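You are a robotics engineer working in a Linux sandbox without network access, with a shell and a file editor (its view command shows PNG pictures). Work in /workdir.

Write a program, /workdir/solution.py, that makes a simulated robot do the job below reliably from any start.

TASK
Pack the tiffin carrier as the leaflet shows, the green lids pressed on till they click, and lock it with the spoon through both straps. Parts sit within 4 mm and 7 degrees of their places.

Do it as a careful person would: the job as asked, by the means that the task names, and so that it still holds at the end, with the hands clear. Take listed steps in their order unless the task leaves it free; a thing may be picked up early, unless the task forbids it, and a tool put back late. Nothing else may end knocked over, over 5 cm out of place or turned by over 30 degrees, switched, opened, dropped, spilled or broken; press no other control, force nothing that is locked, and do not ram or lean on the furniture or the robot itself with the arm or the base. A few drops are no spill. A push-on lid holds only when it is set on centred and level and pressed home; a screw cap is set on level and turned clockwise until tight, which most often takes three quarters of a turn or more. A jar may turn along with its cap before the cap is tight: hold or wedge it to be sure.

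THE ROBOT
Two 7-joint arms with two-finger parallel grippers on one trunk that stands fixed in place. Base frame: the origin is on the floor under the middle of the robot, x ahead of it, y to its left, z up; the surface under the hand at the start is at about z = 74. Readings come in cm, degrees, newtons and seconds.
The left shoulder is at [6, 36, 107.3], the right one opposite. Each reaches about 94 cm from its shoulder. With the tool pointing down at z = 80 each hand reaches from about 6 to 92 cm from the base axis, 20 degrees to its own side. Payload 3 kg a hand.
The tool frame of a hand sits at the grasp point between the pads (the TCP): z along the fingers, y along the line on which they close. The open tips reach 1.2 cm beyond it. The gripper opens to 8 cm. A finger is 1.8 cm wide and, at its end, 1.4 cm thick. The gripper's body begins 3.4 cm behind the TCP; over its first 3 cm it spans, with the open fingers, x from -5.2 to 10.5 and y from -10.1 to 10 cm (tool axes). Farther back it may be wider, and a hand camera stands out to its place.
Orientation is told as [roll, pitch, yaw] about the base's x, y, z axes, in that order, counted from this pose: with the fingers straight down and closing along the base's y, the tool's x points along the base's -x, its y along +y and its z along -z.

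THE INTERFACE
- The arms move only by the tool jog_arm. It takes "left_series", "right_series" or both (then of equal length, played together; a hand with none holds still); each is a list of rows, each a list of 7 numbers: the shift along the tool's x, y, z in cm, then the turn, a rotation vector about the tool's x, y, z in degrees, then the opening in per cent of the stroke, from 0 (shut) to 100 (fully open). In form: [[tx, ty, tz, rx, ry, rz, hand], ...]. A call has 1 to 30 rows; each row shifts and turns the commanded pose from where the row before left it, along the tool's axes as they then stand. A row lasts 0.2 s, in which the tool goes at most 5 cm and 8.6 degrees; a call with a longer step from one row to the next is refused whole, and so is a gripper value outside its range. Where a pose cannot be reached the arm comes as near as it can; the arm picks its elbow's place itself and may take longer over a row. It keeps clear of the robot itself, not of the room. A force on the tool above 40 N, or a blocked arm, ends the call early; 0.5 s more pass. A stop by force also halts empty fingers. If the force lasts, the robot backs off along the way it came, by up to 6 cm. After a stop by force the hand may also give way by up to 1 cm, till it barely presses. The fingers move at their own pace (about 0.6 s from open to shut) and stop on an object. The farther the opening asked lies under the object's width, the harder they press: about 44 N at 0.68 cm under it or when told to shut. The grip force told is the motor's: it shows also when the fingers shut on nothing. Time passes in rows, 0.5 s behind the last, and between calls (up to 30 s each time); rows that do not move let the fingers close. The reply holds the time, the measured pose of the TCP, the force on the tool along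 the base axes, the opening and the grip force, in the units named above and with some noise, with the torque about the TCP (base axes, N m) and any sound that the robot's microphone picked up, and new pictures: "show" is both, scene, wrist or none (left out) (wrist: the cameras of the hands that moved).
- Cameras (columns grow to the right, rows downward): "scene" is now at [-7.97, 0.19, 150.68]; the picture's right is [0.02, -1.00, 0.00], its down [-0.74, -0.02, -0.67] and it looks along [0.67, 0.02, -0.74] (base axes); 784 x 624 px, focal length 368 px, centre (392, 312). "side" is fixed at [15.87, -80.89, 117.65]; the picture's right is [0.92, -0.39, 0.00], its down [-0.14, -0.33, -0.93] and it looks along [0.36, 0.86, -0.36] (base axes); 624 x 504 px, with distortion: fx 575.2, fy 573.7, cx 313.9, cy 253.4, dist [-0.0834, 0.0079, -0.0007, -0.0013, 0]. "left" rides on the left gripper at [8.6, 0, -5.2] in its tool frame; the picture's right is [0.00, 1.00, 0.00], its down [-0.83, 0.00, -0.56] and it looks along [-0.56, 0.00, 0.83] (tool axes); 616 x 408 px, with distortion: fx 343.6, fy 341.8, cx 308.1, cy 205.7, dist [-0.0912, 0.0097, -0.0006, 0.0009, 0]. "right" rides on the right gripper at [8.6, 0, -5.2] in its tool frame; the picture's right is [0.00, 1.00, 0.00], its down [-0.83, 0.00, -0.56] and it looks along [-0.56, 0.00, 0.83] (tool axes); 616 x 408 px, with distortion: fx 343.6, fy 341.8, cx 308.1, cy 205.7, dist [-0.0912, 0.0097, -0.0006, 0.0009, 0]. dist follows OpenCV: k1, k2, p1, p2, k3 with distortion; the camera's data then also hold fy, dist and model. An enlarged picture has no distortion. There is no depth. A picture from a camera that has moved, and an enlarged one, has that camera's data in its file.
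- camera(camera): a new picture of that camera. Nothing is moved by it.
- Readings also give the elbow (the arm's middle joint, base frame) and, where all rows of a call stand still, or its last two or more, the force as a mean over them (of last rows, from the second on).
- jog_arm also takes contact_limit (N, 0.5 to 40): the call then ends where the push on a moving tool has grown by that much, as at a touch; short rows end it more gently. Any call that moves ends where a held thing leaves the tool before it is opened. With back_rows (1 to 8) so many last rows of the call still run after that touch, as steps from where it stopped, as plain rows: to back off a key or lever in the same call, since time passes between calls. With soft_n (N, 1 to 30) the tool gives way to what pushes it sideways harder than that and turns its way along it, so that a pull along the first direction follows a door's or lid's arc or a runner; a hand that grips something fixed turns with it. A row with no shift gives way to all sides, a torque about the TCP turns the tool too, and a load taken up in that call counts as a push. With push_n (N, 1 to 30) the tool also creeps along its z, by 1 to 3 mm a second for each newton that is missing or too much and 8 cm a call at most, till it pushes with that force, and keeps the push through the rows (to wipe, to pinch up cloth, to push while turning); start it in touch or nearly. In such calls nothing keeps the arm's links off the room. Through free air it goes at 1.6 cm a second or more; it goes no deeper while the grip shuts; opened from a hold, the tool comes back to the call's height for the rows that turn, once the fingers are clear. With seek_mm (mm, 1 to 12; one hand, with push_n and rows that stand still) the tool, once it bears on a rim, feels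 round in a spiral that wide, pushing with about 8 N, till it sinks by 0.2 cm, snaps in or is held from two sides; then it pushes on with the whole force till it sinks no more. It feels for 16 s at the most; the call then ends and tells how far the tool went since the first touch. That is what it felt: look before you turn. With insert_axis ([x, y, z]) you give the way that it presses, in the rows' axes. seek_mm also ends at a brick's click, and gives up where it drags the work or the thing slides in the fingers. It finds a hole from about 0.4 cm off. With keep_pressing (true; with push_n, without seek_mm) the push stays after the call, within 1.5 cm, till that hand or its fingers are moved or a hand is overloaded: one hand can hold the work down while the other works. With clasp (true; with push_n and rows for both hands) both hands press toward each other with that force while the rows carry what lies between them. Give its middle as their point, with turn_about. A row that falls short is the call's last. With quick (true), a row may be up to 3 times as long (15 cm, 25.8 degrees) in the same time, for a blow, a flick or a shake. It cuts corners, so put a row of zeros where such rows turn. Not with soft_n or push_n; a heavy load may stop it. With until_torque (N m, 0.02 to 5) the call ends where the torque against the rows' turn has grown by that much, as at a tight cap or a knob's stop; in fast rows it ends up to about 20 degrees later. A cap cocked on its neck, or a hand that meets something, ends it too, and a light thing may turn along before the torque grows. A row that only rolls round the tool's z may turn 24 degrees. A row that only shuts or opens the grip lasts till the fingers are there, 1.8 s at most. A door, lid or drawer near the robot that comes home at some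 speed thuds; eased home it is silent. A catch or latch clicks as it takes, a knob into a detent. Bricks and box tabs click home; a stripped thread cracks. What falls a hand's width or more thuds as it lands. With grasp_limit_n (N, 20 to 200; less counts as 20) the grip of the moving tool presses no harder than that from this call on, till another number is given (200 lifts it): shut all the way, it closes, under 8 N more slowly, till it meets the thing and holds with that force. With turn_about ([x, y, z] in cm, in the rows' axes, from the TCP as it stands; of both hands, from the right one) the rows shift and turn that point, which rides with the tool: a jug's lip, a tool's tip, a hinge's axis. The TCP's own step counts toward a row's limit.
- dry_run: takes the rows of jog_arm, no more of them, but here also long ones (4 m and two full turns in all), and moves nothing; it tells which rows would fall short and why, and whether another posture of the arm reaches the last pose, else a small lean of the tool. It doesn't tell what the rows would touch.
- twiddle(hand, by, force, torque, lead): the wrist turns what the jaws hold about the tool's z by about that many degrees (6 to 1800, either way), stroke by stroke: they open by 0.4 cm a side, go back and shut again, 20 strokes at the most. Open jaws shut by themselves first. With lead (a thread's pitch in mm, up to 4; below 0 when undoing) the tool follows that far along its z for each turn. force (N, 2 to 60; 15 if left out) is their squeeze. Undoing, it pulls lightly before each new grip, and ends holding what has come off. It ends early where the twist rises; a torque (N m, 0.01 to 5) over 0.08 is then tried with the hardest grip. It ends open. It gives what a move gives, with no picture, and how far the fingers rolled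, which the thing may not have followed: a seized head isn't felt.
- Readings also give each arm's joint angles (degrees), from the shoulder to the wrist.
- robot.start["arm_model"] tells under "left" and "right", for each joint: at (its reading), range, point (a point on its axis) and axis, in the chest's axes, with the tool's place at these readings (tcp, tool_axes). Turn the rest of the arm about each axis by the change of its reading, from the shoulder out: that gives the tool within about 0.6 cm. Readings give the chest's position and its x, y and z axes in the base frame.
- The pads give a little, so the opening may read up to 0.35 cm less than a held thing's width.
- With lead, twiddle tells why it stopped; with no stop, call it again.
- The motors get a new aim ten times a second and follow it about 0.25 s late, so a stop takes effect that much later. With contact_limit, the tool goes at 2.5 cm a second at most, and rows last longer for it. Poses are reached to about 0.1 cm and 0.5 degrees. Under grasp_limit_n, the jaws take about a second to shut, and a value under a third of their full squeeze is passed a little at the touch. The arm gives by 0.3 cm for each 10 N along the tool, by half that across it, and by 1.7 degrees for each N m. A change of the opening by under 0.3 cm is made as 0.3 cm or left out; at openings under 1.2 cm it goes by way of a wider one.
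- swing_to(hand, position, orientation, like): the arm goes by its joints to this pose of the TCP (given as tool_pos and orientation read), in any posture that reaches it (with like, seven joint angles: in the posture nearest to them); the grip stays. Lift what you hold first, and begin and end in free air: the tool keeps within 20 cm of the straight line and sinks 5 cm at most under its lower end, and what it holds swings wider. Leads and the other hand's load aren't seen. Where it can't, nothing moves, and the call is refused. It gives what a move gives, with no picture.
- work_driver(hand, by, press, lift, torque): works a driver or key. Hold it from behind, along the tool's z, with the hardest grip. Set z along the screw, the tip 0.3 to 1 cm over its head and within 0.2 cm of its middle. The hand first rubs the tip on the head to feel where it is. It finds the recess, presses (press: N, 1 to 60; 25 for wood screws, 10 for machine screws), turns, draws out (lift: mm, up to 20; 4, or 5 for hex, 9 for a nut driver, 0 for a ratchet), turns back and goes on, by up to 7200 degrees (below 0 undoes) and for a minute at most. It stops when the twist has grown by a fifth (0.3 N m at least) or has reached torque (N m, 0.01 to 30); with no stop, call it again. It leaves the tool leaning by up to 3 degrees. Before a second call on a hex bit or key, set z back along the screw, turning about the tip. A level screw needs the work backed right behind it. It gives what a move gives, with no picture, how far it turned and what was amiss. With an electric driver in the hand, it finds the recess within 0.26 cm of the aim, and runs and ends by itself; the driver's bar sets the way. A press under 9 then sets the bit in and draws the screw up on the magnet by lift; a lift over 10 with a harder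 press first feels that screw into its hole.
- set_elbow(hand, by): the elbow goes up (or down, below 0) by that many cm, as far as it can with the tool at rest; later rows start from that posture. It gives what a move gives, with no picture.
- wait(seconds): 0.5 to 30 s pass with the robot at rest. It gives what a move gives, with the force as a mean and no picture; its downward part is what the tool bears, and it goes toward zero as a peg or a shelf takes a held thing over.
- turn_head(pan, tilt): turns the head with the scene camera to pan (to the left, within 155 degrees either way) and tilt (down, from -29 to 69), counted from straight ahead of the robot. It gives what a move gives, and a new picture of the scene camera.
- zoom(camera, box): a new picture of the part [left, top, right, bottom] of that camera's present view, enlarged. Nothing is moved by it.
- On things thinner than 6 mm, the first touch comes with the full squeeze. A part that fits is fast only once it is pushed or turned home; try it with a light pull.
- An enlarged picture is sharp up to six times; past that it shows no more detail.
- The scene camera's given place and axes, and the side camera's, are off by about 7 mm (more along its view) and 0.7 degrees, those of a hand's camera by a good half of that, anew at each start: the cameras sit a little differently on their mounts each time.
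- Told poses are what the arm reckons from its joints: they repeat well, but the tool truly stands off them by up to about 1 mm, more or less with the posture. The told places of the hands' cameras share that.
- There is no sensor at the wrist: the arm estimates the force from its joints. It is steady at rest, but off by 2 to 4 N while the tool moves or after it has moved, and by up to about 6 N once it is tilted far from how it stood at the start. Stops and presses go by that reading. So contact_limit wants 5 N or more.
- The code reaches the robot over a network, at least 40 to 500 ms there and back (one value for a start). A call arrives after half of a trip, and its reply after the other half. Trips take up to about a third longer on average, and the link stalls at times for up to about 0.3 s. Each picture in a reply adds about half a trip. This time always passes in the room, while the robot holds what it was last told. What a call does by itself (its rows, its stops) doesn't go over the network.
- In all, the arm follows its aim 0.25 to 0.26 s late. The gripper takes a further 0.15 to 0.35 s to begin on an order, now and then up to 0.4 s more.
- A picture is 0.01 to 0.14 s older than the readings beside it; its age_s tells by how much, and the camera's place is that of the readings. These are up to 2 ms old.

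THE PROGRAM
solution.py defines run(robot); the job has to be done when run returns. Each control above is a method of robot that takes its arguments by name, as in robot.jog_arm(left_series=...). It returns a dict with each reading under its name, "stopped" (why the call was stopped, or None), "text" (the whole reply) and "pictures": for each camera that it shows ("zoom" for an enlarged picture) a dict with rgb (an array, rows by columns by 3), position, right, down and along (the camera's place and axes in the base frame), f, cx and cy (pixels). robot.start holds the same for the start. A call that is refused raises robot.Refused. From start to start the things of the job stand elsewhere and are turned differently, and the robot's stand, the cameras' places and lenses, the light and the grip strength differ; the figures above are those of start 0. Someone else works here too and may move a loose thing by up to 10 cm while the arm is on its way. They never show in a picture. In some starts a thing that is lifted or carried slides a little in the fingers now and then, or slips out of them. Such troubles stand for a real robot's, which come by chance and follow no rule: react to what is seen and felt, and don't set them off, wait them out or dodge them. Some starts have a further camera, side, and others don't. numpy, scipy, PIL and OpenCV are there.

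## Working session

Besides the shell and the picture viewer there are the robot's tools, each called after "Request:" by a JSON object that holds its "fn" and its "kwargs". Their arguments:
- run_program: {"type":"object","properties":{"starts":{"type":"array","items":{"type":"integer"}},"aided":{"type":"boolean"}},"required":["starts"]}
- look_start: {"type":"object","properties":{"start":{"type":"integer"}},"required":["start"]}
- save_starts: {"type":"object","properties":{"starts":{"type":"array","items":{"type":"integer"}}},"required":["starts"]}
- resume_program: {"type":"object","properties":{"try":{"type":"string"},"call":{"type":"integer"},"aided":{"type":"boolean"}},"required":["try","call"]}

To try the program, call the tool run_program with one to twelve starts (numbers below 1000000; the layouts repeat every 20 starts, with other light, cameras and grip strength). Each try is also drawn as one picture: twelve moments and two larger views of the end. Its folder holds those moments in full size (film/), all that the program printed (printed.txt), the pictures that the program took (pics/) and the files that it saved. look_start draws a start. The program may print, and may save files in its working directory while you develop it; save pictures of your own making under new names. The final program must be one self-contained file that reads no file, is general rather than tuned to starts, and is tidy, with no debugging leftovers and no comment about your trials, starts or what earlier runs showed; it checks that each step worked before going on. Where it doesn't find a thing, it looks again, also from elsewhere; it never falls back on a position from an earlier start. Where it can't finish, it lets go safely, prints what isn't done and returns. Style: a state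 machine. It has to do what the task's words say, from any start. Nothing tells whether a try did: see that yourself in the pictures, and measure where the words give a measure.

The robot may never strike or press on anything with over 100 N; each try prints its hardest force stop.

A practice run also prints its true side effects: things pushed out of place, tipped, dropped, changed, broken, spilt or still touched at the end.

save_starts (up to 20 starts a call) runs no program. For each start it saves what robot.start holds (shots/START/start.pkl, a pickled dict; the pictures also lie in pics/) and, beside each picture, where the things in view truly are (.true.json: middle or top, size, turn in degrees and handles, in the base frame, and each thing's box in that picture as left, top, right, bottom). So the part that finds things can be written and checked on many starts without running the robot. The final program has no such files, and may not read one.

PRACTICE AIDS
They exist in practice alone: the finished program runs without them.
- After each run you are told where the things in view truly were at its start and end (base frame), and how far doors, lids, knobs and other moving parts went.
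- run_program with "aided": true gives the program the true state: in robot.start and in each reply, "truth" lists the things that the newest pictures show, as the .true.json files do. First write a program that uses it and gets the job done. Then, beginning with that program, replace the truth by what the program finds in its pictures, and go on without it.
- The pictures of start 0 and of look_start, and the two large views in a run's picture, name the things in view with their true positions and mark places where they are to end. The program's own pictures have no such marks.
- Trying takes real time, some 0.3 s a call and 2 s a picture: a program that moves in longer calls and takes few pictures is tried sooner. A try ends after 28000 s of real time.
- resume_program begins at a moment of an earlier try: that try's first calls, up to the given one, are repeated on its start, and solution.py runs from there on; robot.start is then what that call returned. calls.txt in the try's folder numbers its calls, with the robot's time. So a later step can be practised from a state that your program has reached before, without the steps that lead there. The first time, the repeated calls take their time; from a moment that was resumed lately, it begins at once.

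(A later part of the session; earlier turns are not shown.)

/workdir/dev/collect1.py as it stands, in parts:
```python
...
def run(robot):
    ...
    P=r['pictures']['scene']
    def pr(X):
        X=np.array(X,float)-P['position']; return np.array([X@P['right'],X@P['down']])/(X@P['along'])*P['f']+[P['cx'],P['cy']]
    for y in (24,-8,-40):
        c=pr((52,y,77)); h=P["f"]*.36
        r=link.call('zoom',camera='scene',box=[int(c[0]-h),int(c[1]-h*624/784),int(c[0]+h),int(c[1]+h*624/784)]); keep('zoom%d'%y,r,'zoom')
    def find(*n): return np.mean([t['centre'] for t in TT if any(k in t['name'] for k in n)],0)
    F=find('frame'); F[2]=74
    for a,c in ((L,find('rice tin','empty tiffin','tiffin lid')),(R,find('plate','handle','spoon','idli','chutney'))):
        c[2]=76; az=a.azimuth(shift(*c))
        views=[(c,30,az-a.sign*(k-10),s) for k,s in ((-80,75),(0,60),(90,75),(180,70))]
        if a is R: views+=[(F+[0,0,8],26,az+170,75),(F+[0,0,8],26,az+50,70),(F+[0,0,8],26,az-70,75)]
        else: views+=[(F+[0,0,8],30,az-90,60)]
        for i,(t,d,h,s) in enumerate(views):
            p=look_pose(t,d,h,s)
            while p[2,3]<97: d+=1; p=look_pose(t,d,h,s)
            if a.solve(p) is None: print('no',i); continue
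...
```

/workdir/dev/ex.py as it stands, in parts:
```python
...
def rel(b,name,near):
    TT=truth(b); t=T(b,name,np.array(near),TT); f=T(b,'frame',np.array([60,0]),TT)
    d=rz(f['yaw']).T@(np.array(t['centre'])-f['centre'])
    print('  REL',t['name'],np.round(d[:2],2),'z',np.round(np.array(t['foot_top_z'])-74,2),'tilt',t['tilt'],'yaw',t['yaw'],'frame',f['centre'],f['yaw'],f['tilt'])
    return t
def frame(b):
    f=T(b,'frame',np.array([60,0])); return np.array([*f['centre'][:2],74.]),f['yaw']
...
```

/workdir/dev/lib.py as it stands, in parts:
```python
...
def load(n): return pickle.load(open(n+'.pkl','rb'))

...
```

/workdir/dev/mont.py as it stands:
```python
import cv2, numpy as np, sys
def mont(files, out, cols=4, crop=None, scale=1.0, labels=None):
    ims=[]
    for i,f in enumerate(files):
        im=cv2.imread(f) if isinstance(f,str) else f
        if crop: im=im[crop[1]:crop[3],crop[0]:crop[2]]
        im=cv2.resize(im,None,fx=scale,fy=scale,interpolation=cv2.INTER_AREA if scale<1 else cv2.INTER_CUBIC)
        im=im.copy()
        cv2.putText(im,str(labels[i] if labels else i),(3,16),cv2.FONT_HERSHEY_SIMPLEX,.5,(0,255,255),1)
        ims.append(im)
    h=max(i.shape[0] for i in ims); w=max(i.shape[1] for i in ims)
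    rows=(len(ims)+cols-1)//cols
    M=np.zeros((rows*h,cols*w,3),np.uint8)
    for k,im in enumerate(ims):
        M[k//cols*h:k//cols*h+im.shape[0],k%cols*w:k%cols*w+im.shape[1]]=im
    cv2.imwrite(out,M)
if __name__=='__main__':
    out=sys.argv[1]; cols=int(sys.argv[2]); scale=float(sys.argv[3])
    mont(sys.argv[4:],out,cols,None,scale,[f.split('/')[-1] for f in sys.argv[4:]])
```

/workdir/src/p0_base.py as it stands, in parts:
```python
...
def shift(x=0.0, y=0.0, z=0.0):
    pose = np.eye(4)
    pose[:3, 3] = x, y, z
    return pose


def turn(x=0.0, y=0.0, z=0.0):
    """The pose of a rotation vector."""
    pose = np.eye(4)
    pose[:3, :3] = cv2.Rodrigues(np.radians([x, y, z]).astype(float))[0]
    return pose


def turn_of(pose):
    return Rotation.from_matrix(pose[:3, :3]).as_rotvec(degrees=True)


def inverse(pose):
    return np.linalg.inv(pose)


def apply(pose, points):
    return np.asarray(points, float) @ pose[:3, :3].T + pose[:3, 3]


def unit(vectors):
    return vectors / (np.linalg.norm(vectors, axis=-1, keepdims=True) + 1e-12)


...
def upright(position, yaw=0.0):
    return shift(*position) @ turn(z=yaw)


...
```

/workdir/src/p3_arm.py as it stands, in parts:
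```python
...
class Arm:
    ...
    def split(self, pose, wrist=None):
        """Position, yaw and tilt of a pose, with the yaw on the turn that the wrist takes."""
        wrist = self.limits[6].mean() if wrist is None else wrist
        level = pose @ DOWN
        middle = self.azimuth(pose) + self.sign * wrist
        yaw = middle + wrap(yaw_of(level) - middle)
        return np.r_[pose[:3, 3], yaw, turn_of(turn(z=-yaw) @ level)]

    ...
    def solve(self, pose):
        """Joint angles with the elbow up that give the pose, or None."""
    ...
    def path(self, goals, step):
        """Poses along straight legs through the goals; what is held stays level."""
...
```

View /workdir/view/a.png

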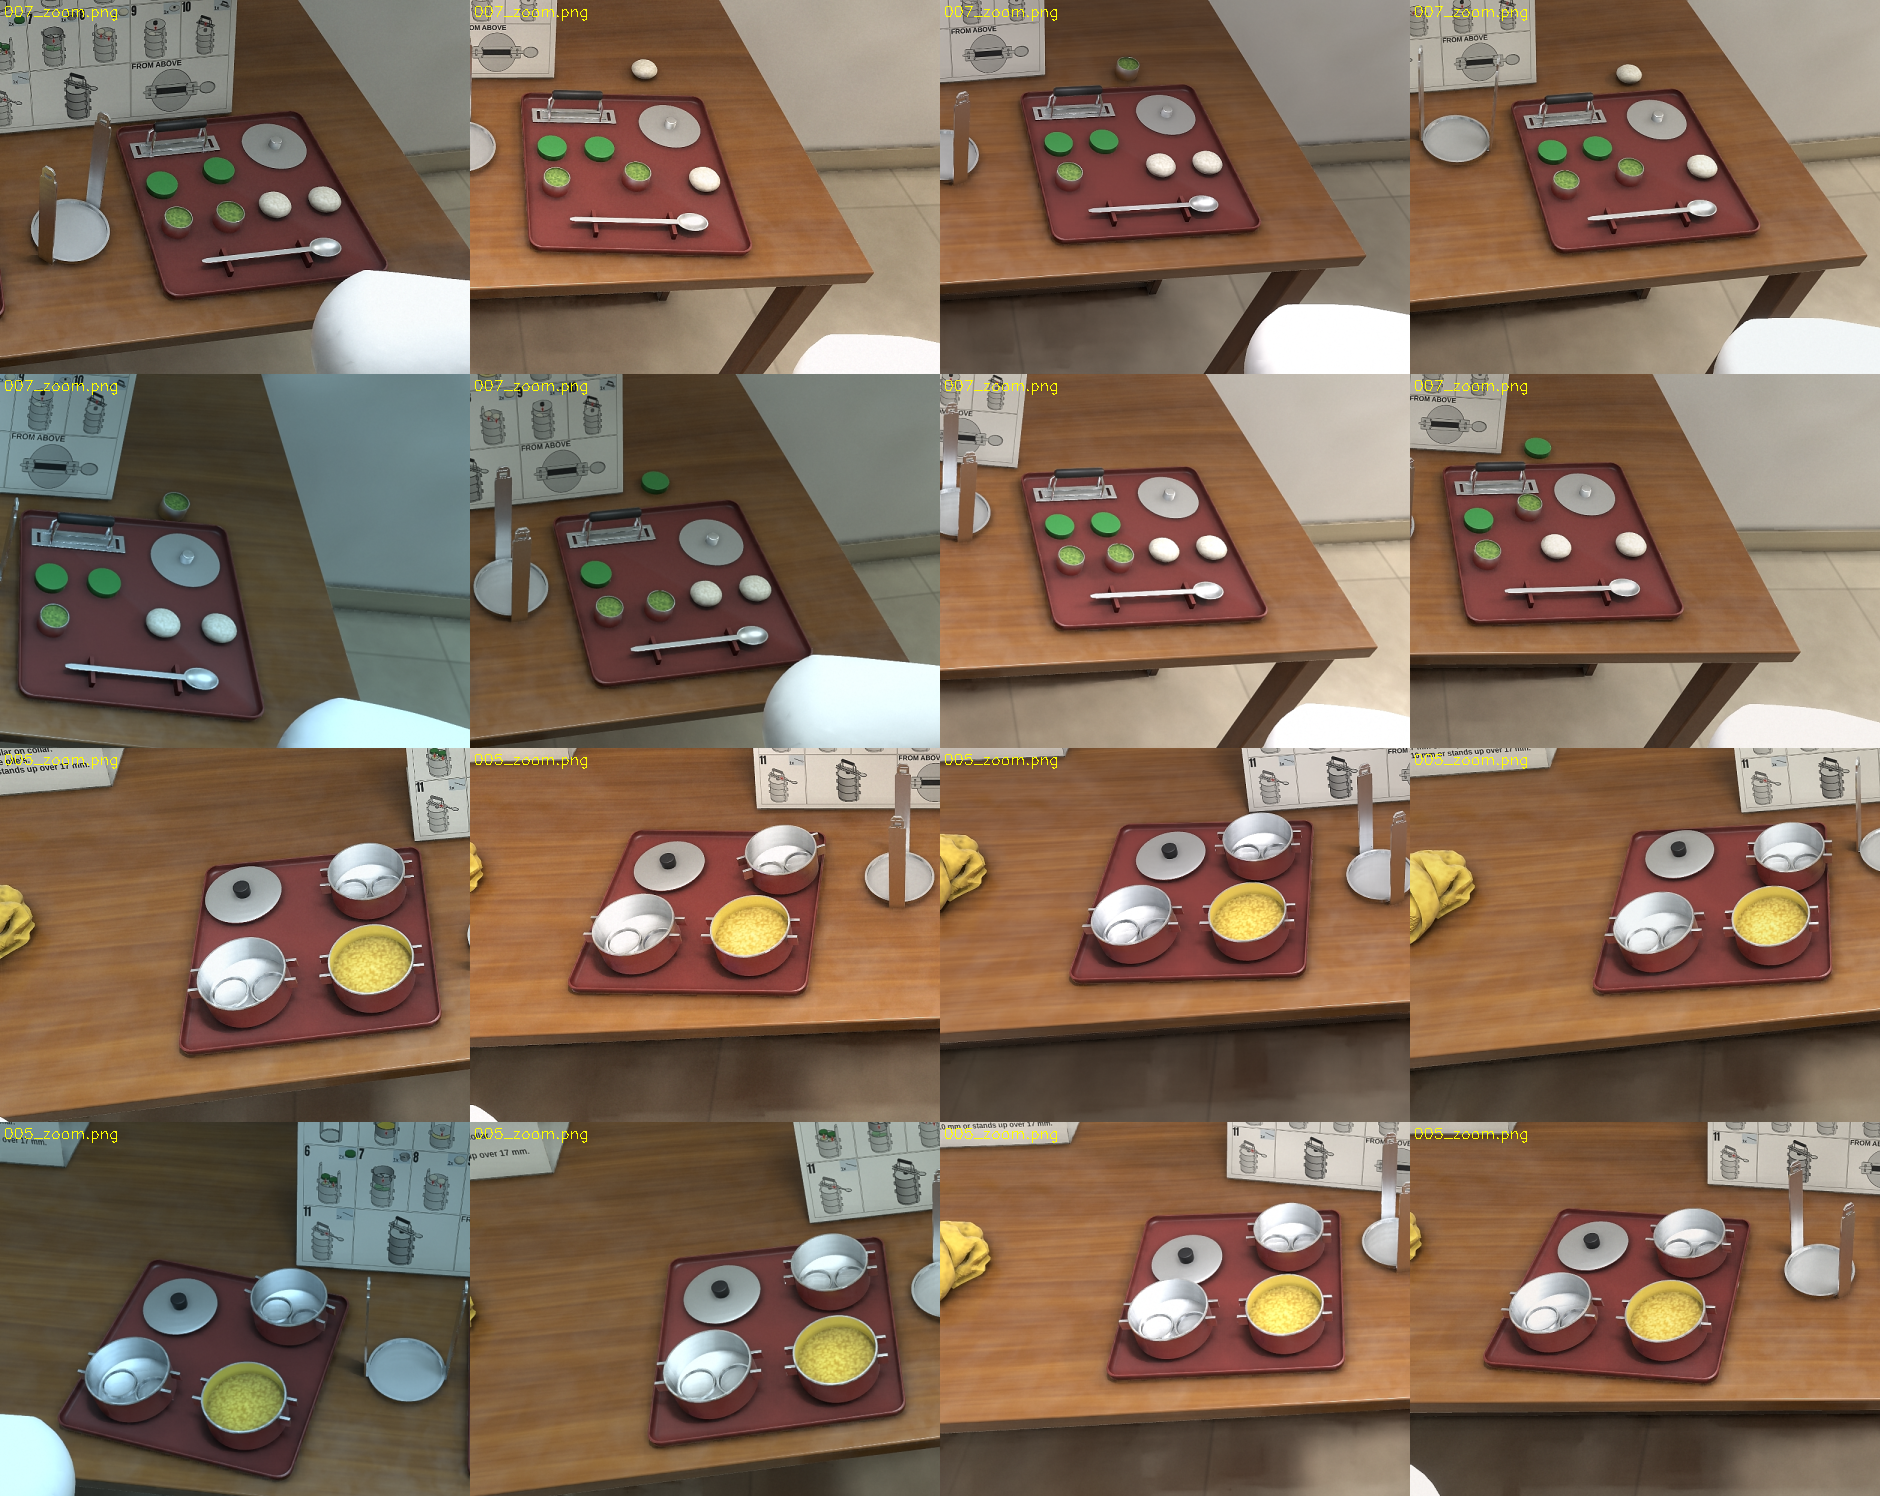

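```bash
cd /workdir/src && cat > p1_shapes.py <<'E'


# ---------------------------------------------------------------- the parts' shapes

def circle(radius, z, x=0.0, count=48):
    angles = (np.arange(count) + 0.5) * 2 * np.pi / count
    return np.c_[x + radius * np.cos(angles), radius * np.sin(angles), np.full(count, z)]


def barrel(*profile):
    """The corners of a solid of revolution, from (radius, z) pairs."""
    return np.vstack([circle(radius, z) for radius, z in profile])


def box(xs, ys, zs):
    return np.array(list(itertools.product(xs, ys, zs)), float)


def oblong(xs, ys, z):
    return np.array([(xs[i], ys[j], z) for i, j in ((0, 0), (1, 0), (1, 1), (0, 1))], float)


def both_ends(*point_sets):
    return [np.array(points) * (s, s, 1) for points in point_sets for s in (1, -1)]


def along(loop, step):
    """Evenly spread points on a closed loop of corners, and the loop's direction at each."""
    loop = np.asarray(loop, float)
    sides = np.roll(loop, -1, axis=0) - loop
    lengths = np.linalg.norm(sides, axis=1)
    ends = np.cumsum(lengths)
    count = max(int(ends[-1] / step), 8)
    marks = (np.arange(count) + 0.5) * ends[-1] / count
    side = np.searchsorted(ends, marks)
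    left = ((ends[side] - marks) / lengths[side])[:, None]
    return loop[side] + (1 - left) * sides[side], unit(sides[side])


def planes(corners):
    return np.unique(ConvexHull(corners).equations.round(5), axis=0)


def fence(loop, base, step=0.4):
    """Points on the wall that hangs from a loop down to base."""
    top = along(loop, step)[0]
    drops = np.arange(0.0, top[:, 2].max() - base, 0.7)
    return np.vstack([top - (0, 0, drop) for drop in drops])


class Shape:
    """What a part looks like and the room that it takes.

    loops: sharp edges. outlined: convex solids whose silhouette shows. solids: other convex
    solids. tube: (radius, height) of an open wall. spots: (colour, points) on it.
    period: the turn after which it looks the same, 0 if it is round.
    """

    def __init__(self, loops=(), outlined=(), solids=(), tube=None, spots=(), period=0):
        self.loops, self.outlined, self.tube = loops, outlined, tube
        self.spots, self.period = spots, period
        solids = [*outlined, *solids]
        self.hulls = [planes(corners) for corners in solids]
        room = [fence(circle(tube[0], tube[1]), 0.0, 0.3)] if tube else []
        for corners in solids:
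            flat = corners[:, :2]
            loop = np.c_[flat[ConvexHull(flat).vertices], np.zeros(len(ConvexHull(flat).vertices))]
            middle = loop.mean(axis=0)
            loop[:, 2] = middle[2] = corners[:, 2].max()
            room.append(fence(loop, 0.0))
            room += [along(middle + part * (loop - middle), 0.9)[0] for part in (0.25, 0.5, 0.75)]
        self.room = np.vstack(room)
        self.middle = (self.room.min(axis=0) + self.room.max(axis=0)) / 2
        self.radius = np.linalg.norm(self.room - self.middle, axis=1).max()

    def edges(self, eye, step):
        """Points and directions of the edges as seen from eye, all in the part's frame."""
        loops = list(self.loops)
        for corners in self.outlined:
            ahead = unit(corners.mean(axis=0) - eye)
            across = np.linalg.svd(ahead[None])[2][1:]
            flat = (corners - eye) @ across.T / ((corners - eye) @ ahead)[:, None]
            loops.append(corners[cv2.convexHull(np.float32(flat), returnPoints=False)[:, 0]])
        points, directions = zip(*(along(loop, step) for loop in loops))
        return np.vstack(points), np.vstack(directions)

    def hides(self, points, eye):
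        """Which of the points it hides from eye, all in the part's frame."""
        rays = unit(eye - points)
        starts = points + 0.2 * rays
        hidden = np.zeros(len(points), bool)
        ahead = np.maximum(((self.middle - starts) * rays).sum(axis=1), 0.0)[:, None]
        near = np.linalg.norm(starts + ahead * rays - self.middle, axis=1) < self.radius
        if not near.any():
            return hidden
        starts, rays = starts[near], rays[near]
        for hull in self.hulls:
            outside = starts @ hull[:, :3].T + hull[:, 3] + 0.02
            rate = rays @ hull[:, :3].T + 1e-9
            enter = np.where(rate < 0, -outside / rate, 0.0).max(axis=1)
            leave = np.where(rate > 0, -outside / rate, 1e9).min(axis=1)
            hidden[near] |= leave > np.maximum(enter, 0.0)
        if self.tube:
            a = (rays[:, :2] ** 2).sum(axis=1) + 1e-9
            b = (starts[:, :2] * rays[:, :2]).sum(axis=1)
            root = b * b - a * ((starts[:, :2] ** 2).sum(axis=1) - (self.tube[0] - 0.1) ** 2)
            for sign in (-1, 1):
                way = (-b + sign * np.sqrt(np.abs(root))) / a
                z = starts[:, 2] + way * rays[:, 2]
                hidden[near] |= (root > 0) & (way > 0) & (z > 0) & (z < self.tube[1] + 0.05)
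        return hidden


STRAP = 5.85
SHOULDER = 16.85
STRAP_TOP = 18.7
HOLE = (17.1, 17.73)
SEAT = 2.6


def frame_shape():
    thick = (STRAP - 0.15, STRAP + 0.15)
    strap = np.vstack([box(thick, (-1.175, 1.175), (1.0, 16.6)),
                       box(thick, (-1.05, 1.05), (SHOULDER,))])
    tongue = np.vstack([box(thick, (-0.875, 0.875), (SHOULDER, 18.1)),
                        box((STRAP - 0.08, STRAP + 0.08), (-0.5, 0.5), (STRAP_TOP,))])
    holes = [oblong((-0.53, 0.53), HOLE, x)[:, (2, 0, 1)] for x in thick]
    tip = oblong((STRAP - 0.08, STRAP + 0.08), (-0.5, 0.5), STRAP_TOP)
    return Shape(loops=[circle(5.55, 0.95), *both_ends(tip, *holes)],
                 outlined=both_ends(strap, tongue), tube=(5.55, 0.9), period=180,
                 spots=[("steel", circle(2.5, 0.4, count=8)), ("steel", circle(0, 0.4, count=1))])


def tin_shape(filling):
    tops = [oblong((5.35, 6.7), ys, 4.75) for ys in ((1.31, 1.61), (-1.61, -1.31))]
    ears = [np.vstack([top, top - (0, 0, 2.0)]) for top in tops]
    loops = [circle(5.5, 5.2), circle(5.3, 5.2), *both_ends(*tops)]
    if filling == "steel":
        loops += both_ends(circle(2.25, 1.0, SEAT), circle(2.5, 1.0, SEAT))
    return Shape(loops=loops, solids=[*both_ends(*ears), barrel((5.3, 0.0), (5.3, 0.55))],
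                 tube=(5.5, 5.2), period=180, spots=[(filling, circle(3.5, 5.2, count=10))])


def handle_shape():
    bar = barrel((0.5, -4.1), (0.75, -3.85), (0.75, 3.85), (0.5, 4.1))[:, (2, 0, 1)] + (0, 0, 5.05)
    return Shape(loops=[oblong((-6.9, 6.9), (-1.6, 1.6), 0.25),
                        *both_ends(oblong((STRAP - 0.275, STRAP + 0.275), (-1.0, 1.0), 0.25))],
                 outlined=[bar], solids=[box((-6.9, 6.9), (-1.6, 1.6), (0.0, 0.25))], period=180,
                 spots=[("black", box((0,), (0,), (5.05,))),
                        ("black", box((-3, -1.5, 1.5, 3), (0,), (5.05,)))])


SPOON_TIP = 17.35


def spoon_shape():
    """Its origin is in the middle of the bowl, level with the top of the shaft."""
    side = np.array([(2.15, 0.4, 0), (SPOON_TIP - 0.8, 0.4, 0), (SPOON_TIP, 0.2, 0)])
    shaft = np.vstack([side, side[::-1] * (1, -1, 1)])
    bowl = barrel((1.0, 0.0), (0.8, -0.4), (0.3, -0.7)) * (2.15, 1.55, 1)
    return Shape(loops=[shaft], outlined=[bowl], solids=[np.vstack([shaft, shaft - (0, 0, 0.25)])],
                 period=360, spots=[("steel", circle(0.7, 0.0, count=5)),
                                    ("steel", box((4, 7, 10, 13, 16), (0,), (0,)))])


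SHAPES = {
    "frame": frame_shape(),
    "rice tin": tin_shape("yellow"),
    "empty tin": tin_shape("steel"),
    "inner plate": Shape(loops=[circle(4.95, 0.3)],
                         solids=[barrel((4.95, 0), (4.95, 0.3)), barrel((0.83, 0.3), (0.83, 1.6))],
                         spots=[("steel", circle(3.3, 0.3, count=10)),
                                ("steel", circle(0.3, 1.2, count=4))]),
    "tiffin lid": Shape(loops=[circle(5.55, 0.85)],
                        outlined=[barrel((1.14, 0.9), (1.14, 2.35), (1.0, 2.5))],
                        solids=[barrel((5.55, 0), (5.55, 0.85))],
                        spots=[("steel", circle(3.8, 0.9, count=10)),
                               ("black", circle(0.5, 1.8, count=4))]),
    "chutney pot": Shape(loops=[circle(2.0, 2.6), circle(1.87, 2.6)],
                         solids=[barrel((2.0, 0), (2.0, 2.6))],
                         spots=[("lime", circle(1.0, 2.4, count=8))]),
    "green lid": Shape(outlined=[barrel((2.3, 0), (2.3, 1.1))],
                       spots=[("green", circle(1.4, 1.0, count=8))]),
    "idli": Shape(outlined=[barrel((1.2, 0), (1.9, 0.4), (2.22, 1.1), (1.9, 1.8), (1.0, 2.2))],
                  spots=[("white", circle(1.2, 1.6, count=8))]),
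    "handle": handle_shape(),
    "spoon": spoon_shape(),
}


class Thing:
    def __init__(self, name, pose, shape=None):
        self.name, self.pose = name, pose
        self.shape = shape or SHAPES[name]

    def at(self, pose):
        return Thing(self.name, pose, self.shape)
E
cat > p2_vision.py <<'E'


# ---------------------------------------------------------------- seeing

# Bounds of log(red / green), log(blue / green) and brightness in a white-balanced picture.
COLOURS = {
    "steel": ((-0.16, 0.16), (-0.2, 0.2), (0.3, 9.0)),
    "white": ((-0.08, 0.2), (-0.32, 0.08), (0.45, 9.0)),
    "black": ((-0.25, 0.25), (-0.3, 0.3), (-1.0, 0.36)),
    "yellow": ((0.0, 0.32), (-9.0, -0.4), (0.25, 9.0)),
    "lime": ((-0.5, -0.03), (-9.0, -0.35), (0.12, 9.0)),
    "green": ((-9.0, -0.3), (-1.2, -0.12), (0.12, 9.0)),
}
DIRECTIONS = 12


class View:
    """A picture without distortion, with its camera's corrected pose and its edges."""

    def __init__(self, picture, mount):
        self.told = shift(*picture["position"])
        axes = np.array([picture["right"], picture["down"], picture["along"]], float).T
        self.told[:3, :3] = Rotation.from_matrix(axes).as_matrix()
        self.mount = mount
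        self.hiders = []
        self.focal = picture["f"]
        self.centre = np.array([picture["cx"], picture["cy"]]) - 0.5
        image = picture["rgb"]
        valid = np.ones(image.shape[:2], np.uint8)
        if "dist" in picture:
            image, valid = self.undistort(picture, valid)
        self.valid = cv2.erode(valid, np.ones((5, 5)), borderValue=0) > 0
        self.rgb = self.balance(cv2.GaussianBlur(np.float32(image), (0, 0), 0.7))
        lab = cv2.cvtColor(np.clip(0.75 * self.rgb, 0, 1), cv2.COLOR_RGB2Lab) * np.float32((1, 0.7, 0.7))
        dx, dy = (cv2.Scharr(lab, -1, *order) / 32 for order in ((1, 0), (0, 1)))
        self.tensor = np.dstack([(a * b).sum(axis=2) for a, b in ((dx, dx), (dx, dy), (dy, dy))])
        self.cache = {}

    def undistort(self, picture, valid):
        height, width = valid.shape
        size = int(width * 1.1), int(height * 1.1)
        (cx, cy), f = self.centre, self.focal
        old = np.array([[f, 0, cx], [0, picture["fy"], cy], [0, 0, 1]])
        self.centre = np.array(size) / 2
        new = np.array([[f, 0, self.centre[0]], [0, f, self.centre[1]], [0, 0, 1]])
        maps = cv2.initUndistortRectifyMap(old, np.array(picture["dist"], float), None, new, size,
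                                           cv2.CV_32FC1)
        return (cv2.remap(picture["rgb"], *maps, cv2.INTER_CUBIC, borderMode=cv2.BORDER_REPLICATE),
                cv2.remap(valid, *maps, cv2.INTER_NEAREST))

    def balance(self, image):
        """Scales the colours so that the palest things that are not burnt out come out white."""
        pixels = image[::3, ::3][self.valid[::3, ::3]]
        pixels = pixels[pixels.max(axis=1) < 245]
        pale = pixels.min(axis=1)
        return image / pixels[pale >= np.percentile(pale, 97)].mean(axis=0)

    @property
    def pose(self):
        return self.told @ self.mount

    def project(self, points):
        """Pixels and depths of points."""
        local = apply(inverse(self.pose), points)
        depth = np.maximum(local[..., 2], 0.5)
        return local[..., :2] * (self.focal / depth[..., None]) + self.centre, depth

    def on_plane(self, pixels, z):
        flat = (np.asarray(pixels, float) - self.centre) / self.focal
        rays = np.c_[flat, np.ones(len(flat))] @ self.pose[:3, :3].T
        return self.pose[:3, 3] + rays * ((z - self.pose[2, 3]) / rays[:, 2:])

    def index(self, pixels):
        """Rows and columns of pixels; those outside land on the picture's blank border."""
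        height, width = self.valid.shape
        return (np.clip(pixels[..., 1] + 0.5, 0, height - 1).astype(int),
                np.clip(pixels[..., 0] + 0.5, 0, width - 1).astype(int))

    def colour(self, name):
        """How well each pixel has that colour, from 0 to 1."""
        if name not in self.cache:
            red, green, blue = cv2.split(cv2.blur(np.maximum(self.rgb, 0.0), (3, 3)) + 0.03)
            match = np.float32(self.valid)
            for value, (low, high) in zip((np.log(red / green), np.log(blue / green), green),
                                          COLOURS[name]):
                match *= np.clip(np.minimum(value - low, high - value) / 0.1 + 1, 0, 1)
            self.cache[name] = match
        return self.cache[name]

    @staticmethod
    def strength(tensor, normal):
        """How clear an edge across the normal is, from 0 to 1, and its contrast."""
        nx, ny = normal
        xx, xy, yy = np.moveaxis(tensor, -1, 0)
        energy = np.maximum(xx * nx * nx + 2 * xy * nx * ny + yy * ny * ny, 0.0)
        contrast = np.sqrt(energy)
        return (energy / (xx + yy + 0.05)) ** 3 * energy / (energy + 4.0), contrast

    def edge_maps(self, slack):
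        """For each direction, the clearest edge within slack pixels."""
        if slack not in self.cache:
            angles = np.arange(DIRECTIONS) * np.pi / DIRECTIONS
            disc = cv2.getStructuringElement(cv2.MORPH_ELLIPSE, (2 * slack + 1,) * 2)
            maps = [self.strength(self.tensor, np.float32((np.cos(a), np.sin(a))))[0] for a in angles]
            self.cache[slack] = np.array([cv2.dilate(m, disc) * self.valid for m in maps])
        return self.cache[slack]

    def edges(self, thing, others, spacing):
        """The thing's edges that are in sight: points, pixels, normals and pixels per cm."""
        eye = self.pose[:3, 3]
        distance = np.linalg.norm(apply(thing.pose, thing.shape.middle) - eye)
        points, directions = thing.shape.edges(apply(inverse(thing.pose), eye),
                                               spacing * distance / self.focal)
        points, directions = apply(thing.pose, points), directions @ thing.pose[:3, :3].T
        seen = np.linalg.norm(np.cross(directions, unit(points - eye)), axis=1) > 0.2
        for hider in (thing, *others, *self.hiders):
            back = inverse(hider.pose)
            seen &= ~hider.shape.hides(apply(back, points), apply(back, eye))
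        points, directions = points[seen], directions[seen]
        pixels, depth = self.project(points)
        normals = unit(self.project(points + 0.01 * directions)[0] - pixels)[:, ::-1] * (1, -1)
        slant = -(normals * (pixels - self.centre)).sum(axis=1) / self.focal
        rates = np.c_[normals, slant] @ self.pose[:3, :3].T * (self.focal / depth)[:, None]
        return points, pixels, normals, rates

    def peaks(self, pixels, normals, reach):
        """The picture's edges along each normal: their offsets and their clarity."""
        offsets = np.arange(-reach - 1, reach + 1.5, 1.0)
        spots = np.float32(pixels[:, None] + offsets[:, None] * normals[:, None])
        tensor = cv2.remap(self.tensor, spots, None, cv2.INTER_LINEAR)
        clarity, contrast = self.strength(tensor, normals.T[:, :, None])
        before, here, after = contrast[:, :-2], contrast[:, 1:-1], contrast[:, 2:]
        top = (here > before) & (here >= after) & self.valid[self.index(spots[:, 1:-1])]
        fine = 0.5 * (before - after) / np.where(top, before - 2 * here + after, 1.0)
        return offsets[1:-1] + top * fine, top * clarity[:, 1:-1]


class Match:
    """A thing's edges in a view, and the picture's edges near them."""

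    def __init__(self, view, thing, others, reach):
        self.view, self.thing = view, thing
        points, pixels, normals, rates = view.edges(thing, others, 3.0)
        inside = view.valid[view.index(pixels)]
        self.points, self.rates = points[inside], rates[inside]
        self.count = len(self.points)
        self.offsets = self.clarity = np.zeros((0, 1))
        if self.count:
            self.offsets, self.clarity = view.peaks(pixels[inside], normals[inside], reach)

    def pull(self, moved, spread):
        """Where the nearby edges draw each point, and how surely."""
        weights = self.clarity * np.exp(-0.5 * ((self.offsets - moved[:, None]) / spread) ** 2)
        total = weights.sum(axis=1) + 1e-9
        return (weights * self.offsets).sum(axis=1) / total, np.minimum(total, 1.0)

    def slopes(self, pose):
        """Pixels across each edge per cm and per degree, along and about the pose's axes."""
        arms = np.radians(np.cross(self.points - pose[:3, 3], self.rates))
        return np.c_[self.rates @ pose[:3, :3], arms @ pose[:3, :3]]

    @property
    def quality(self):
        """The share of the edges in sight that the picture shows."""
        return self.pull(np.zeros(self.count), 1.2)[1].sum() / (self.count + 10)


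def nudge(twist):
    return shift(*twist[:3]) @ turn(*twist[3:])


def fit(sightings, freedom, others=(), mounts=(), reaches=(6, 3, 2)):
    """Moves things, and corrects camera mounts, till their edges lie on the pictures' edges.

    sightings: (view, thing) pairs. freedom: for each thing that may move, how far it is likely
    to be off along and about its own axes. mounts: (mount, freedom) pairs; a mount is changed
    in place. Returns a Match for each sighting.
    """
    loose = [thing.pose for thing in freedom] + [mount for mount, _ in mounts]
    scale = np.concatenate([*freedom.values(), *(spread for _, spread in mounts)])
    slots = {id(pose): slice(6 * i, 6 * i + 6) for i, pose in enumerate(loose)}
    things = list(dict.fromkeys([thing for _, thing in sightings] + list(others)))
    done = np.zeros(len(scale))
    for reach in (*reaches, None):
        matches = [Match(view, thing, [t for t in things if t is not thing], reach or 3)
                   for view, thing in sightings]
        if reach is None:
            return matches
        blocks = []
        for match in matches:
            block = np.zeros((match.count, len(scale)))
            if id(match.thing.pose) in slots:
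                block[:, slots[id(match.thing.pose)]] = match.slopes(match.thing.pose)
            if id(match.view.mount) in slots:
                block[:, slots[id(match.view.mount)]] = -match.slopes(match.view.pose)
            blocks.append(block * scale)
        step = np.zeros(len(scale))
        for spread in np.geomspace(max(reach / 2, 1.0), max(reach / 6, 0.8), 6):
            left, right = np.eye(len(scale)), -done.copy()
            for match, block in zip(matches, blocks):
                target, weight = match.pull(block @ step, spread)
                weighted = block.T * (weight / (1.0 + spread ** 2))
                left += weighted @ block
                right += weighted @ target
            step = np.linalg.solve(left, right)
        done += step
        for pose in loose:
            pose[:] = pose @ nudge((step * scale)[slots[id(pose)]])
E
cd /workdir; cat > dev/vis.py <<'E'
import pickle,glob,time,sys
import numpy as np, cv2
G={}
for f in sorted(glob.glob('/workdir/src/p*.py')): exec(compile(open(f).read(),f,'exec'),G)
globals().update({k:v for k,v in G.items() if not k.startswith('__')})
NAMES={'tiffin carrier frame':'frame','rice tin':'rice tin','small inner plate':'inner plate','empty tiffin tin':'empty tin','tiffin lid':'tiffin lid','tiffin handle':'handle','long locking spoon':'spoon','chutney pot':'chutney pot','small white idli':'idli','green pot lid':'green lid'}
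def true_things(TT):
    out=[]
    for t in TT or []:
        if t['name'] not in NAMES: continue
        n=NAMES[t['name']]; z=t['foot_top_z'][0]
        p=upright((*t['centre'][:2],z),t['yaw'])
        if n=='spoon': p=p@shift(7.6,0,t['foot_top_z'][1]-z-.1)@turn(z=180)
        th=Thing(n,p); th.tilt=t['tilt']; out.append(th)
    return out
def draw(view,things,scale=1,others=(),crop=None):
    im=np.uint8(np.clip(view.rgb*200,0,255))[:,:,::-1].copy()
    im=cv2.resize(im,None,fx=scale,fy=scale,interpolation=cv2.INTER_CUBIC); allp=[]
    for t in things:
        m=Match(view,t,[o for o in [*things,*others] if o is not t],3)
        if not m.count: continue
        px=view.project(m.points)[0]; w=m.pull(np.zeros(m.count),1.2)[1]; allp.append(px)
        for p,k in zip(px,w):
            cv2.circle(im,tuple(np.int32(((p+.5)*scale-.5)*16)),14 if scale<2 else 20,(255,80,0) if k>.5 else (0,0,255),-1,cv2.LINE_AA,4)
        cv2.putText(im,'%.2f'%m.quality,tuple(np.int32(px.mean(0)*scale)),0,.5,(0,255,255),1)
    if crop and allp:
        p=np.vstack(allp)*scale; a=np.maximum(p.min(0)-crop,0).astype(int); b=(p.max(0)+crop).astype(int); im=im[a[1]:b[1],a[0]:b[0]]
    return im
sys.path.insert(0,'/workdir/dev')
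from mont import mont
def shots(run): return pickle.load(open(run+'/shots.pkl','rb'))
RUNS=sorted(f[:-10] for f in glob.glob('/workdir/runs/01[23]_*/shots.pkl'))
E
cat > dev/t1.py <<'E'
from vis import *
ims=[]
for run in RUNS:
    S=shots(run); base=true_things(S[0]['truth'])
    for side,names in (('left',('rice tin','empty tin','tiffin lid')),('right',('inner plate','chutney pot','green lid','idli','handle','spoon'))):
        mount=np.eye(4); t0=time.time()
        V=[View(s['pic'],mount) for s in S if s['name'] in [side+str(i) for i in range(4)]]
        th=[t.at(t.pose.copy()) for t in base if t.name in names]
        M=fit([(v,t) for v in V for t in th],{t:[.3,.3,.01,.01,.01,2] for t in th},[t for t in base if t.name not in names],[(mount,[.4,.4,.4,.4,.4,.4])],(12,8,4,2))
        d=np.array([t.pose[:2,3]-b.pose[:2,3] for t,b in zip(th,[t for t in base if t.name in names])])
        print(run[-7:],side,np.round(mount[:3,3],2),np.round(turn_of(mount),2),'q',np.round(np.mean([m.quality for m in M]),2),'err',np.round(d.mean(0),2),np.round(d.std(0),2),round(time.time()-t0,1))
        if run==RUNS[0]: ims+=[draw(v,th,1.4) for v in V[:2]]
mont(ims,'view/a.png',2)
E
python3 dev/t1.py
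```

```text
Traceback (most recent call last):
  File "/workdir/dev/t1.py", line 1, in <module>
    from vis import *
  File "/workdir/dev/vis.py", line 4, in <module>
    for f in sorted(glob.glob('/workdir/src/p*.py')): exec(compile(open(f).read(),f,'exec'),G)
                                                      ~~~~^^^^^^^^^^^^^^^^^^^^^^^^^^^^^^^^^^^^
  File "/workdir/src/p1_shapes.py", line 187, in <module>
    "spoon": spoon_shape(),
             ~~~~~~~~~~~^^
  File "/workdir/src/p1_shapes.py", line 161, in spoon_shape
    return Shape(loops=[shaft], outlined=[bowl], solids=[np.vstack([shaft, shaft - (0, 0, 0.25)])],
  File "/workdir/src/p1_shapes.py", line 70, in __init__
    room.append(fence(loop, 0.0))
                ~~~~~^^^^^^^^^^^
  File "/workdir/src/p1_shapes.py", line 48, in fence
    return np.vstack([top - (0, 0, drop) for drop in drops])
           ~~~~~~~~~^^^^^^^^^^^^^^^^^^^^^^^^^^^^^^^^^^^^^^^^
ValueError: need at least one array to concatenate
```

View /workdir/view/a.png

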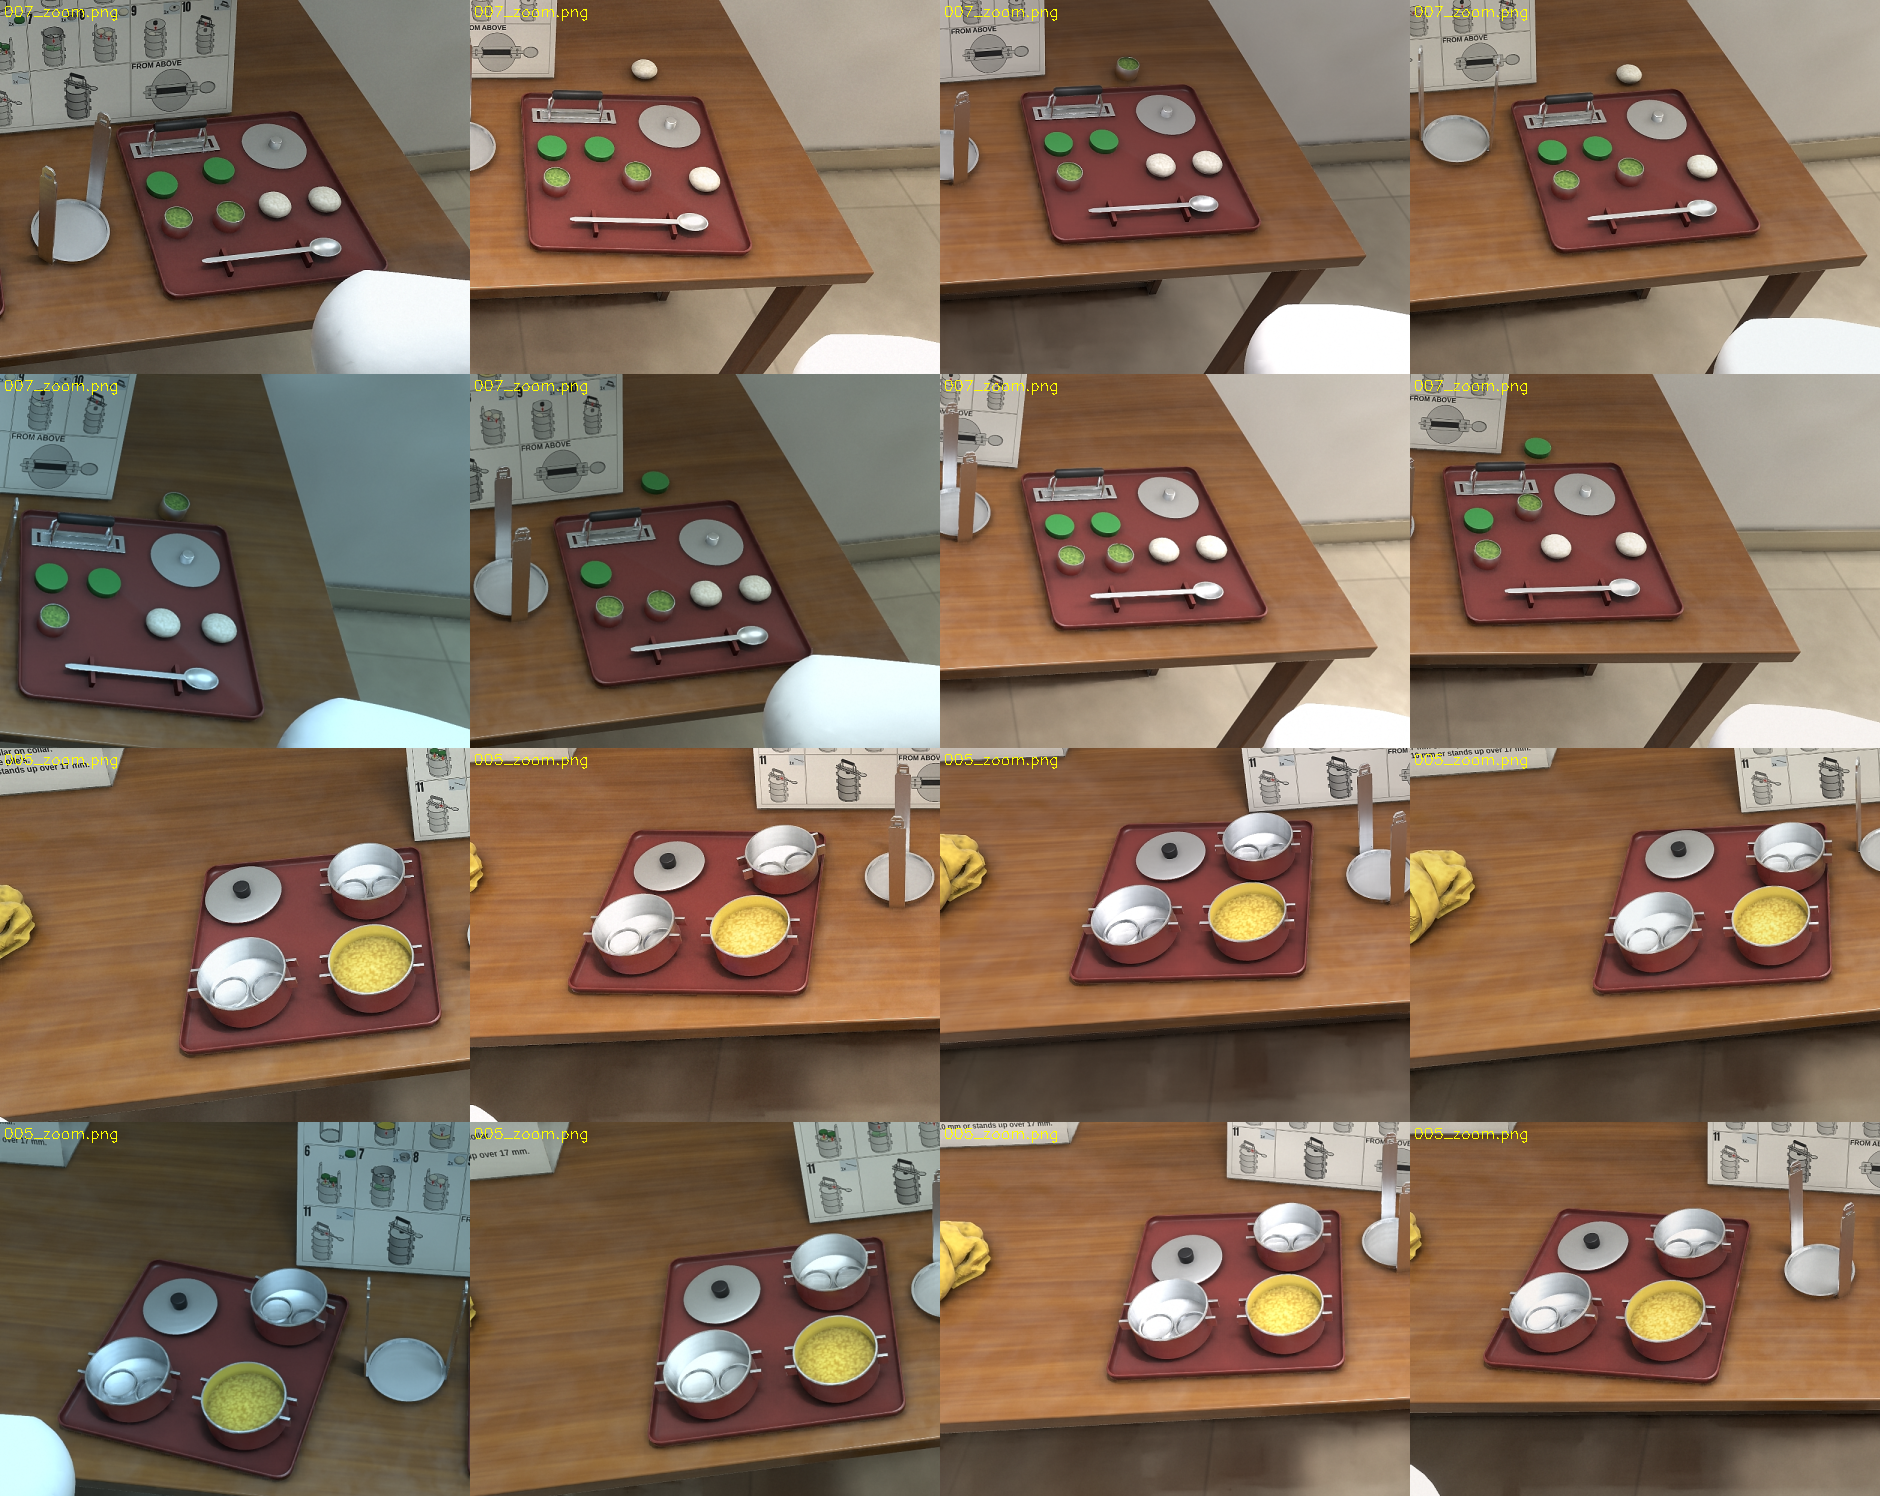

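```bash
cd /workdir; python3 - <<'E'
import re
s=open('src/p1_shapes.py').read()
a=s.index('SPOON_TIP = 17.35'); b=s.index('SHAPES = {')
s=s[:a]+'''SPOON_TIP = np.array([17.35, 0.0, 0.6])


def spoon_shape():
    """Its origin is under the bowl, and its x points to the tip."""
    side = np.array([(2.15, 0.4, 0.72), (SPOON_TIP[0] - 0.8, 0.4, 0.72), (SPOON_TIP[0], 0.2, 0.72)])
    shaft = np.vstack([side, side[::-1] * (1, -1, 1)])
    bowl = barrel((1.0, 0.72), (0.8, 0.3), (0.3, 0.0)) * (2.15, 1.55, 1)
    return Shape(loops=[shaft], outlined=[bowl], solids=[np.vstack([shaft, shaft - (0, 0, 0.25)])],
                 period=360, spots=[("steel", circle(0.7, 0.7, count=5)),
                                    ("steel", box((4, 7, 10, 13, 16), (0,), (0.7,)))])


'''+s[b:]
open('src/p1_shapes.py','w').write(s)
s=open('dev/vis.py').read().replace("shift(7.6,0,t['foot_top_z'][1]-z-.1)","shift(7.6,0,0)"); open('dev/vis.py','w').write(s)
E
python3 dev/t1.py
```

```text
_start0 left [ 0.26 -0.04 -0.3 ] [-0.01 -0.04 -0.22] q 0.71 err [-0.09  0.03] [0.07 0.06] 0.5
_start0 right [ 0.41 -0.12  0.15] [ 0.44 -0.46 -0.21] q 0.7 err [ 0.02 -0.11] [0.09 0.09] 0.4
_start1 left [ 0.34 -0.4  -0.  ] [ 0.15 -0.08  0.28] q 0.74 err [ 0.1  -0.04] [0.03 0.02] 0.4
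_start1 right [ 0.31 -0.22 -0.15] [ 0.09  0.26 -0.18] q 0.74 err [0.03 0.07] [0.04 0.03] 0.4
_start3 left [0.11 0.02 0.47] [-0.22 -0.28  0.06] q 0.75 err [0.04 0.02] [0.04 0.03] 0.4
_start3 right [-0.07 -0.02 -0.5 ] [ 0.52 -0.29  0.04] q 0.78 err [-0.14  0.1 ] [0.03 0.03] 0.4
start25 left [-0.23  0.02  0.16] [ 0.09 -0.12  0.09] q 0.75 err [-0.04  0.1 ] [0.02 0.02] 0.3
start25 right [ 0.07  0.35 -0.53] [ 0.45 -0.07  0.03] q 0.77 err [ 0.02 -0.02] [0.03 0.04] 0.3
start27 left [ 0.11 -0.12  0.78] [ 0.22  0.25 -0.12] q 0.66 err [0.04 0.07] [0.07 0.04] 0.3
start27 right [ 0.13 -0.24  0.22] [ 0.28 -0.17  0.17] q 0.75 err [-0.06  0.02] [0.04 0.04] 0.4
start28 left [-0.08 -0.24 -0.82] [-0.22 -0.08  0.15] q 0.69 err [ 0.06 -0.03] [0.06 0.06] 0.3
start28 right [0.12 0.42 0.74] [-0.35 -0.15  0.18] q 0.73 err [0.03 0.04] [0.06 0.05] 0.3
start36 left [ 0.09 -0.15 -0.2 ] [-0.42 -0.08 -0.31] q 0.74 err [-0.14  0.05] [0.05 0.05] 0.3
start36 right [-0.07  0.2   0.62] [-0.19 -0.27  0.18] q 0.75 err [ 0.   -0.05] [0.04 0.04] 0.3
start37 left [0.42 0.37 0.7 ] [-0.25 -0.11 -0.3 ] q 0.73 err [0.03 0.08] [0.03 0.03] 0.3
start37 right [0.18 0.44 0.41] [0.09 0.31 0.23] q 0.73 err [-0.04  0.06] [0.06 0.08] 0.4
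start38 left [0.24 0.28 0.08] [ 0.09 -0.03  0.06] q 0.73 err [-0.   -0.05] [0.03 0.07] 0.3
start38 right [-0.16  0.22  0.24] [ 0.01 -0.31 -0.05] q 0.77 err [ 0.09 -0.04] [0.03 0.03] 0.4
start39 left [-0.35 -0.41  0.21] [ 0.04 -0.1  -0.13] q 0.75 err [-0.06 -0.02] [0.05 0.05] 0.4
start39 right [-0.02  0.1   0.25] [ 0.33 -0.09  0.17] q 0.72 err [-0.08 -0.02] [0.08 0.08] 0.4
```

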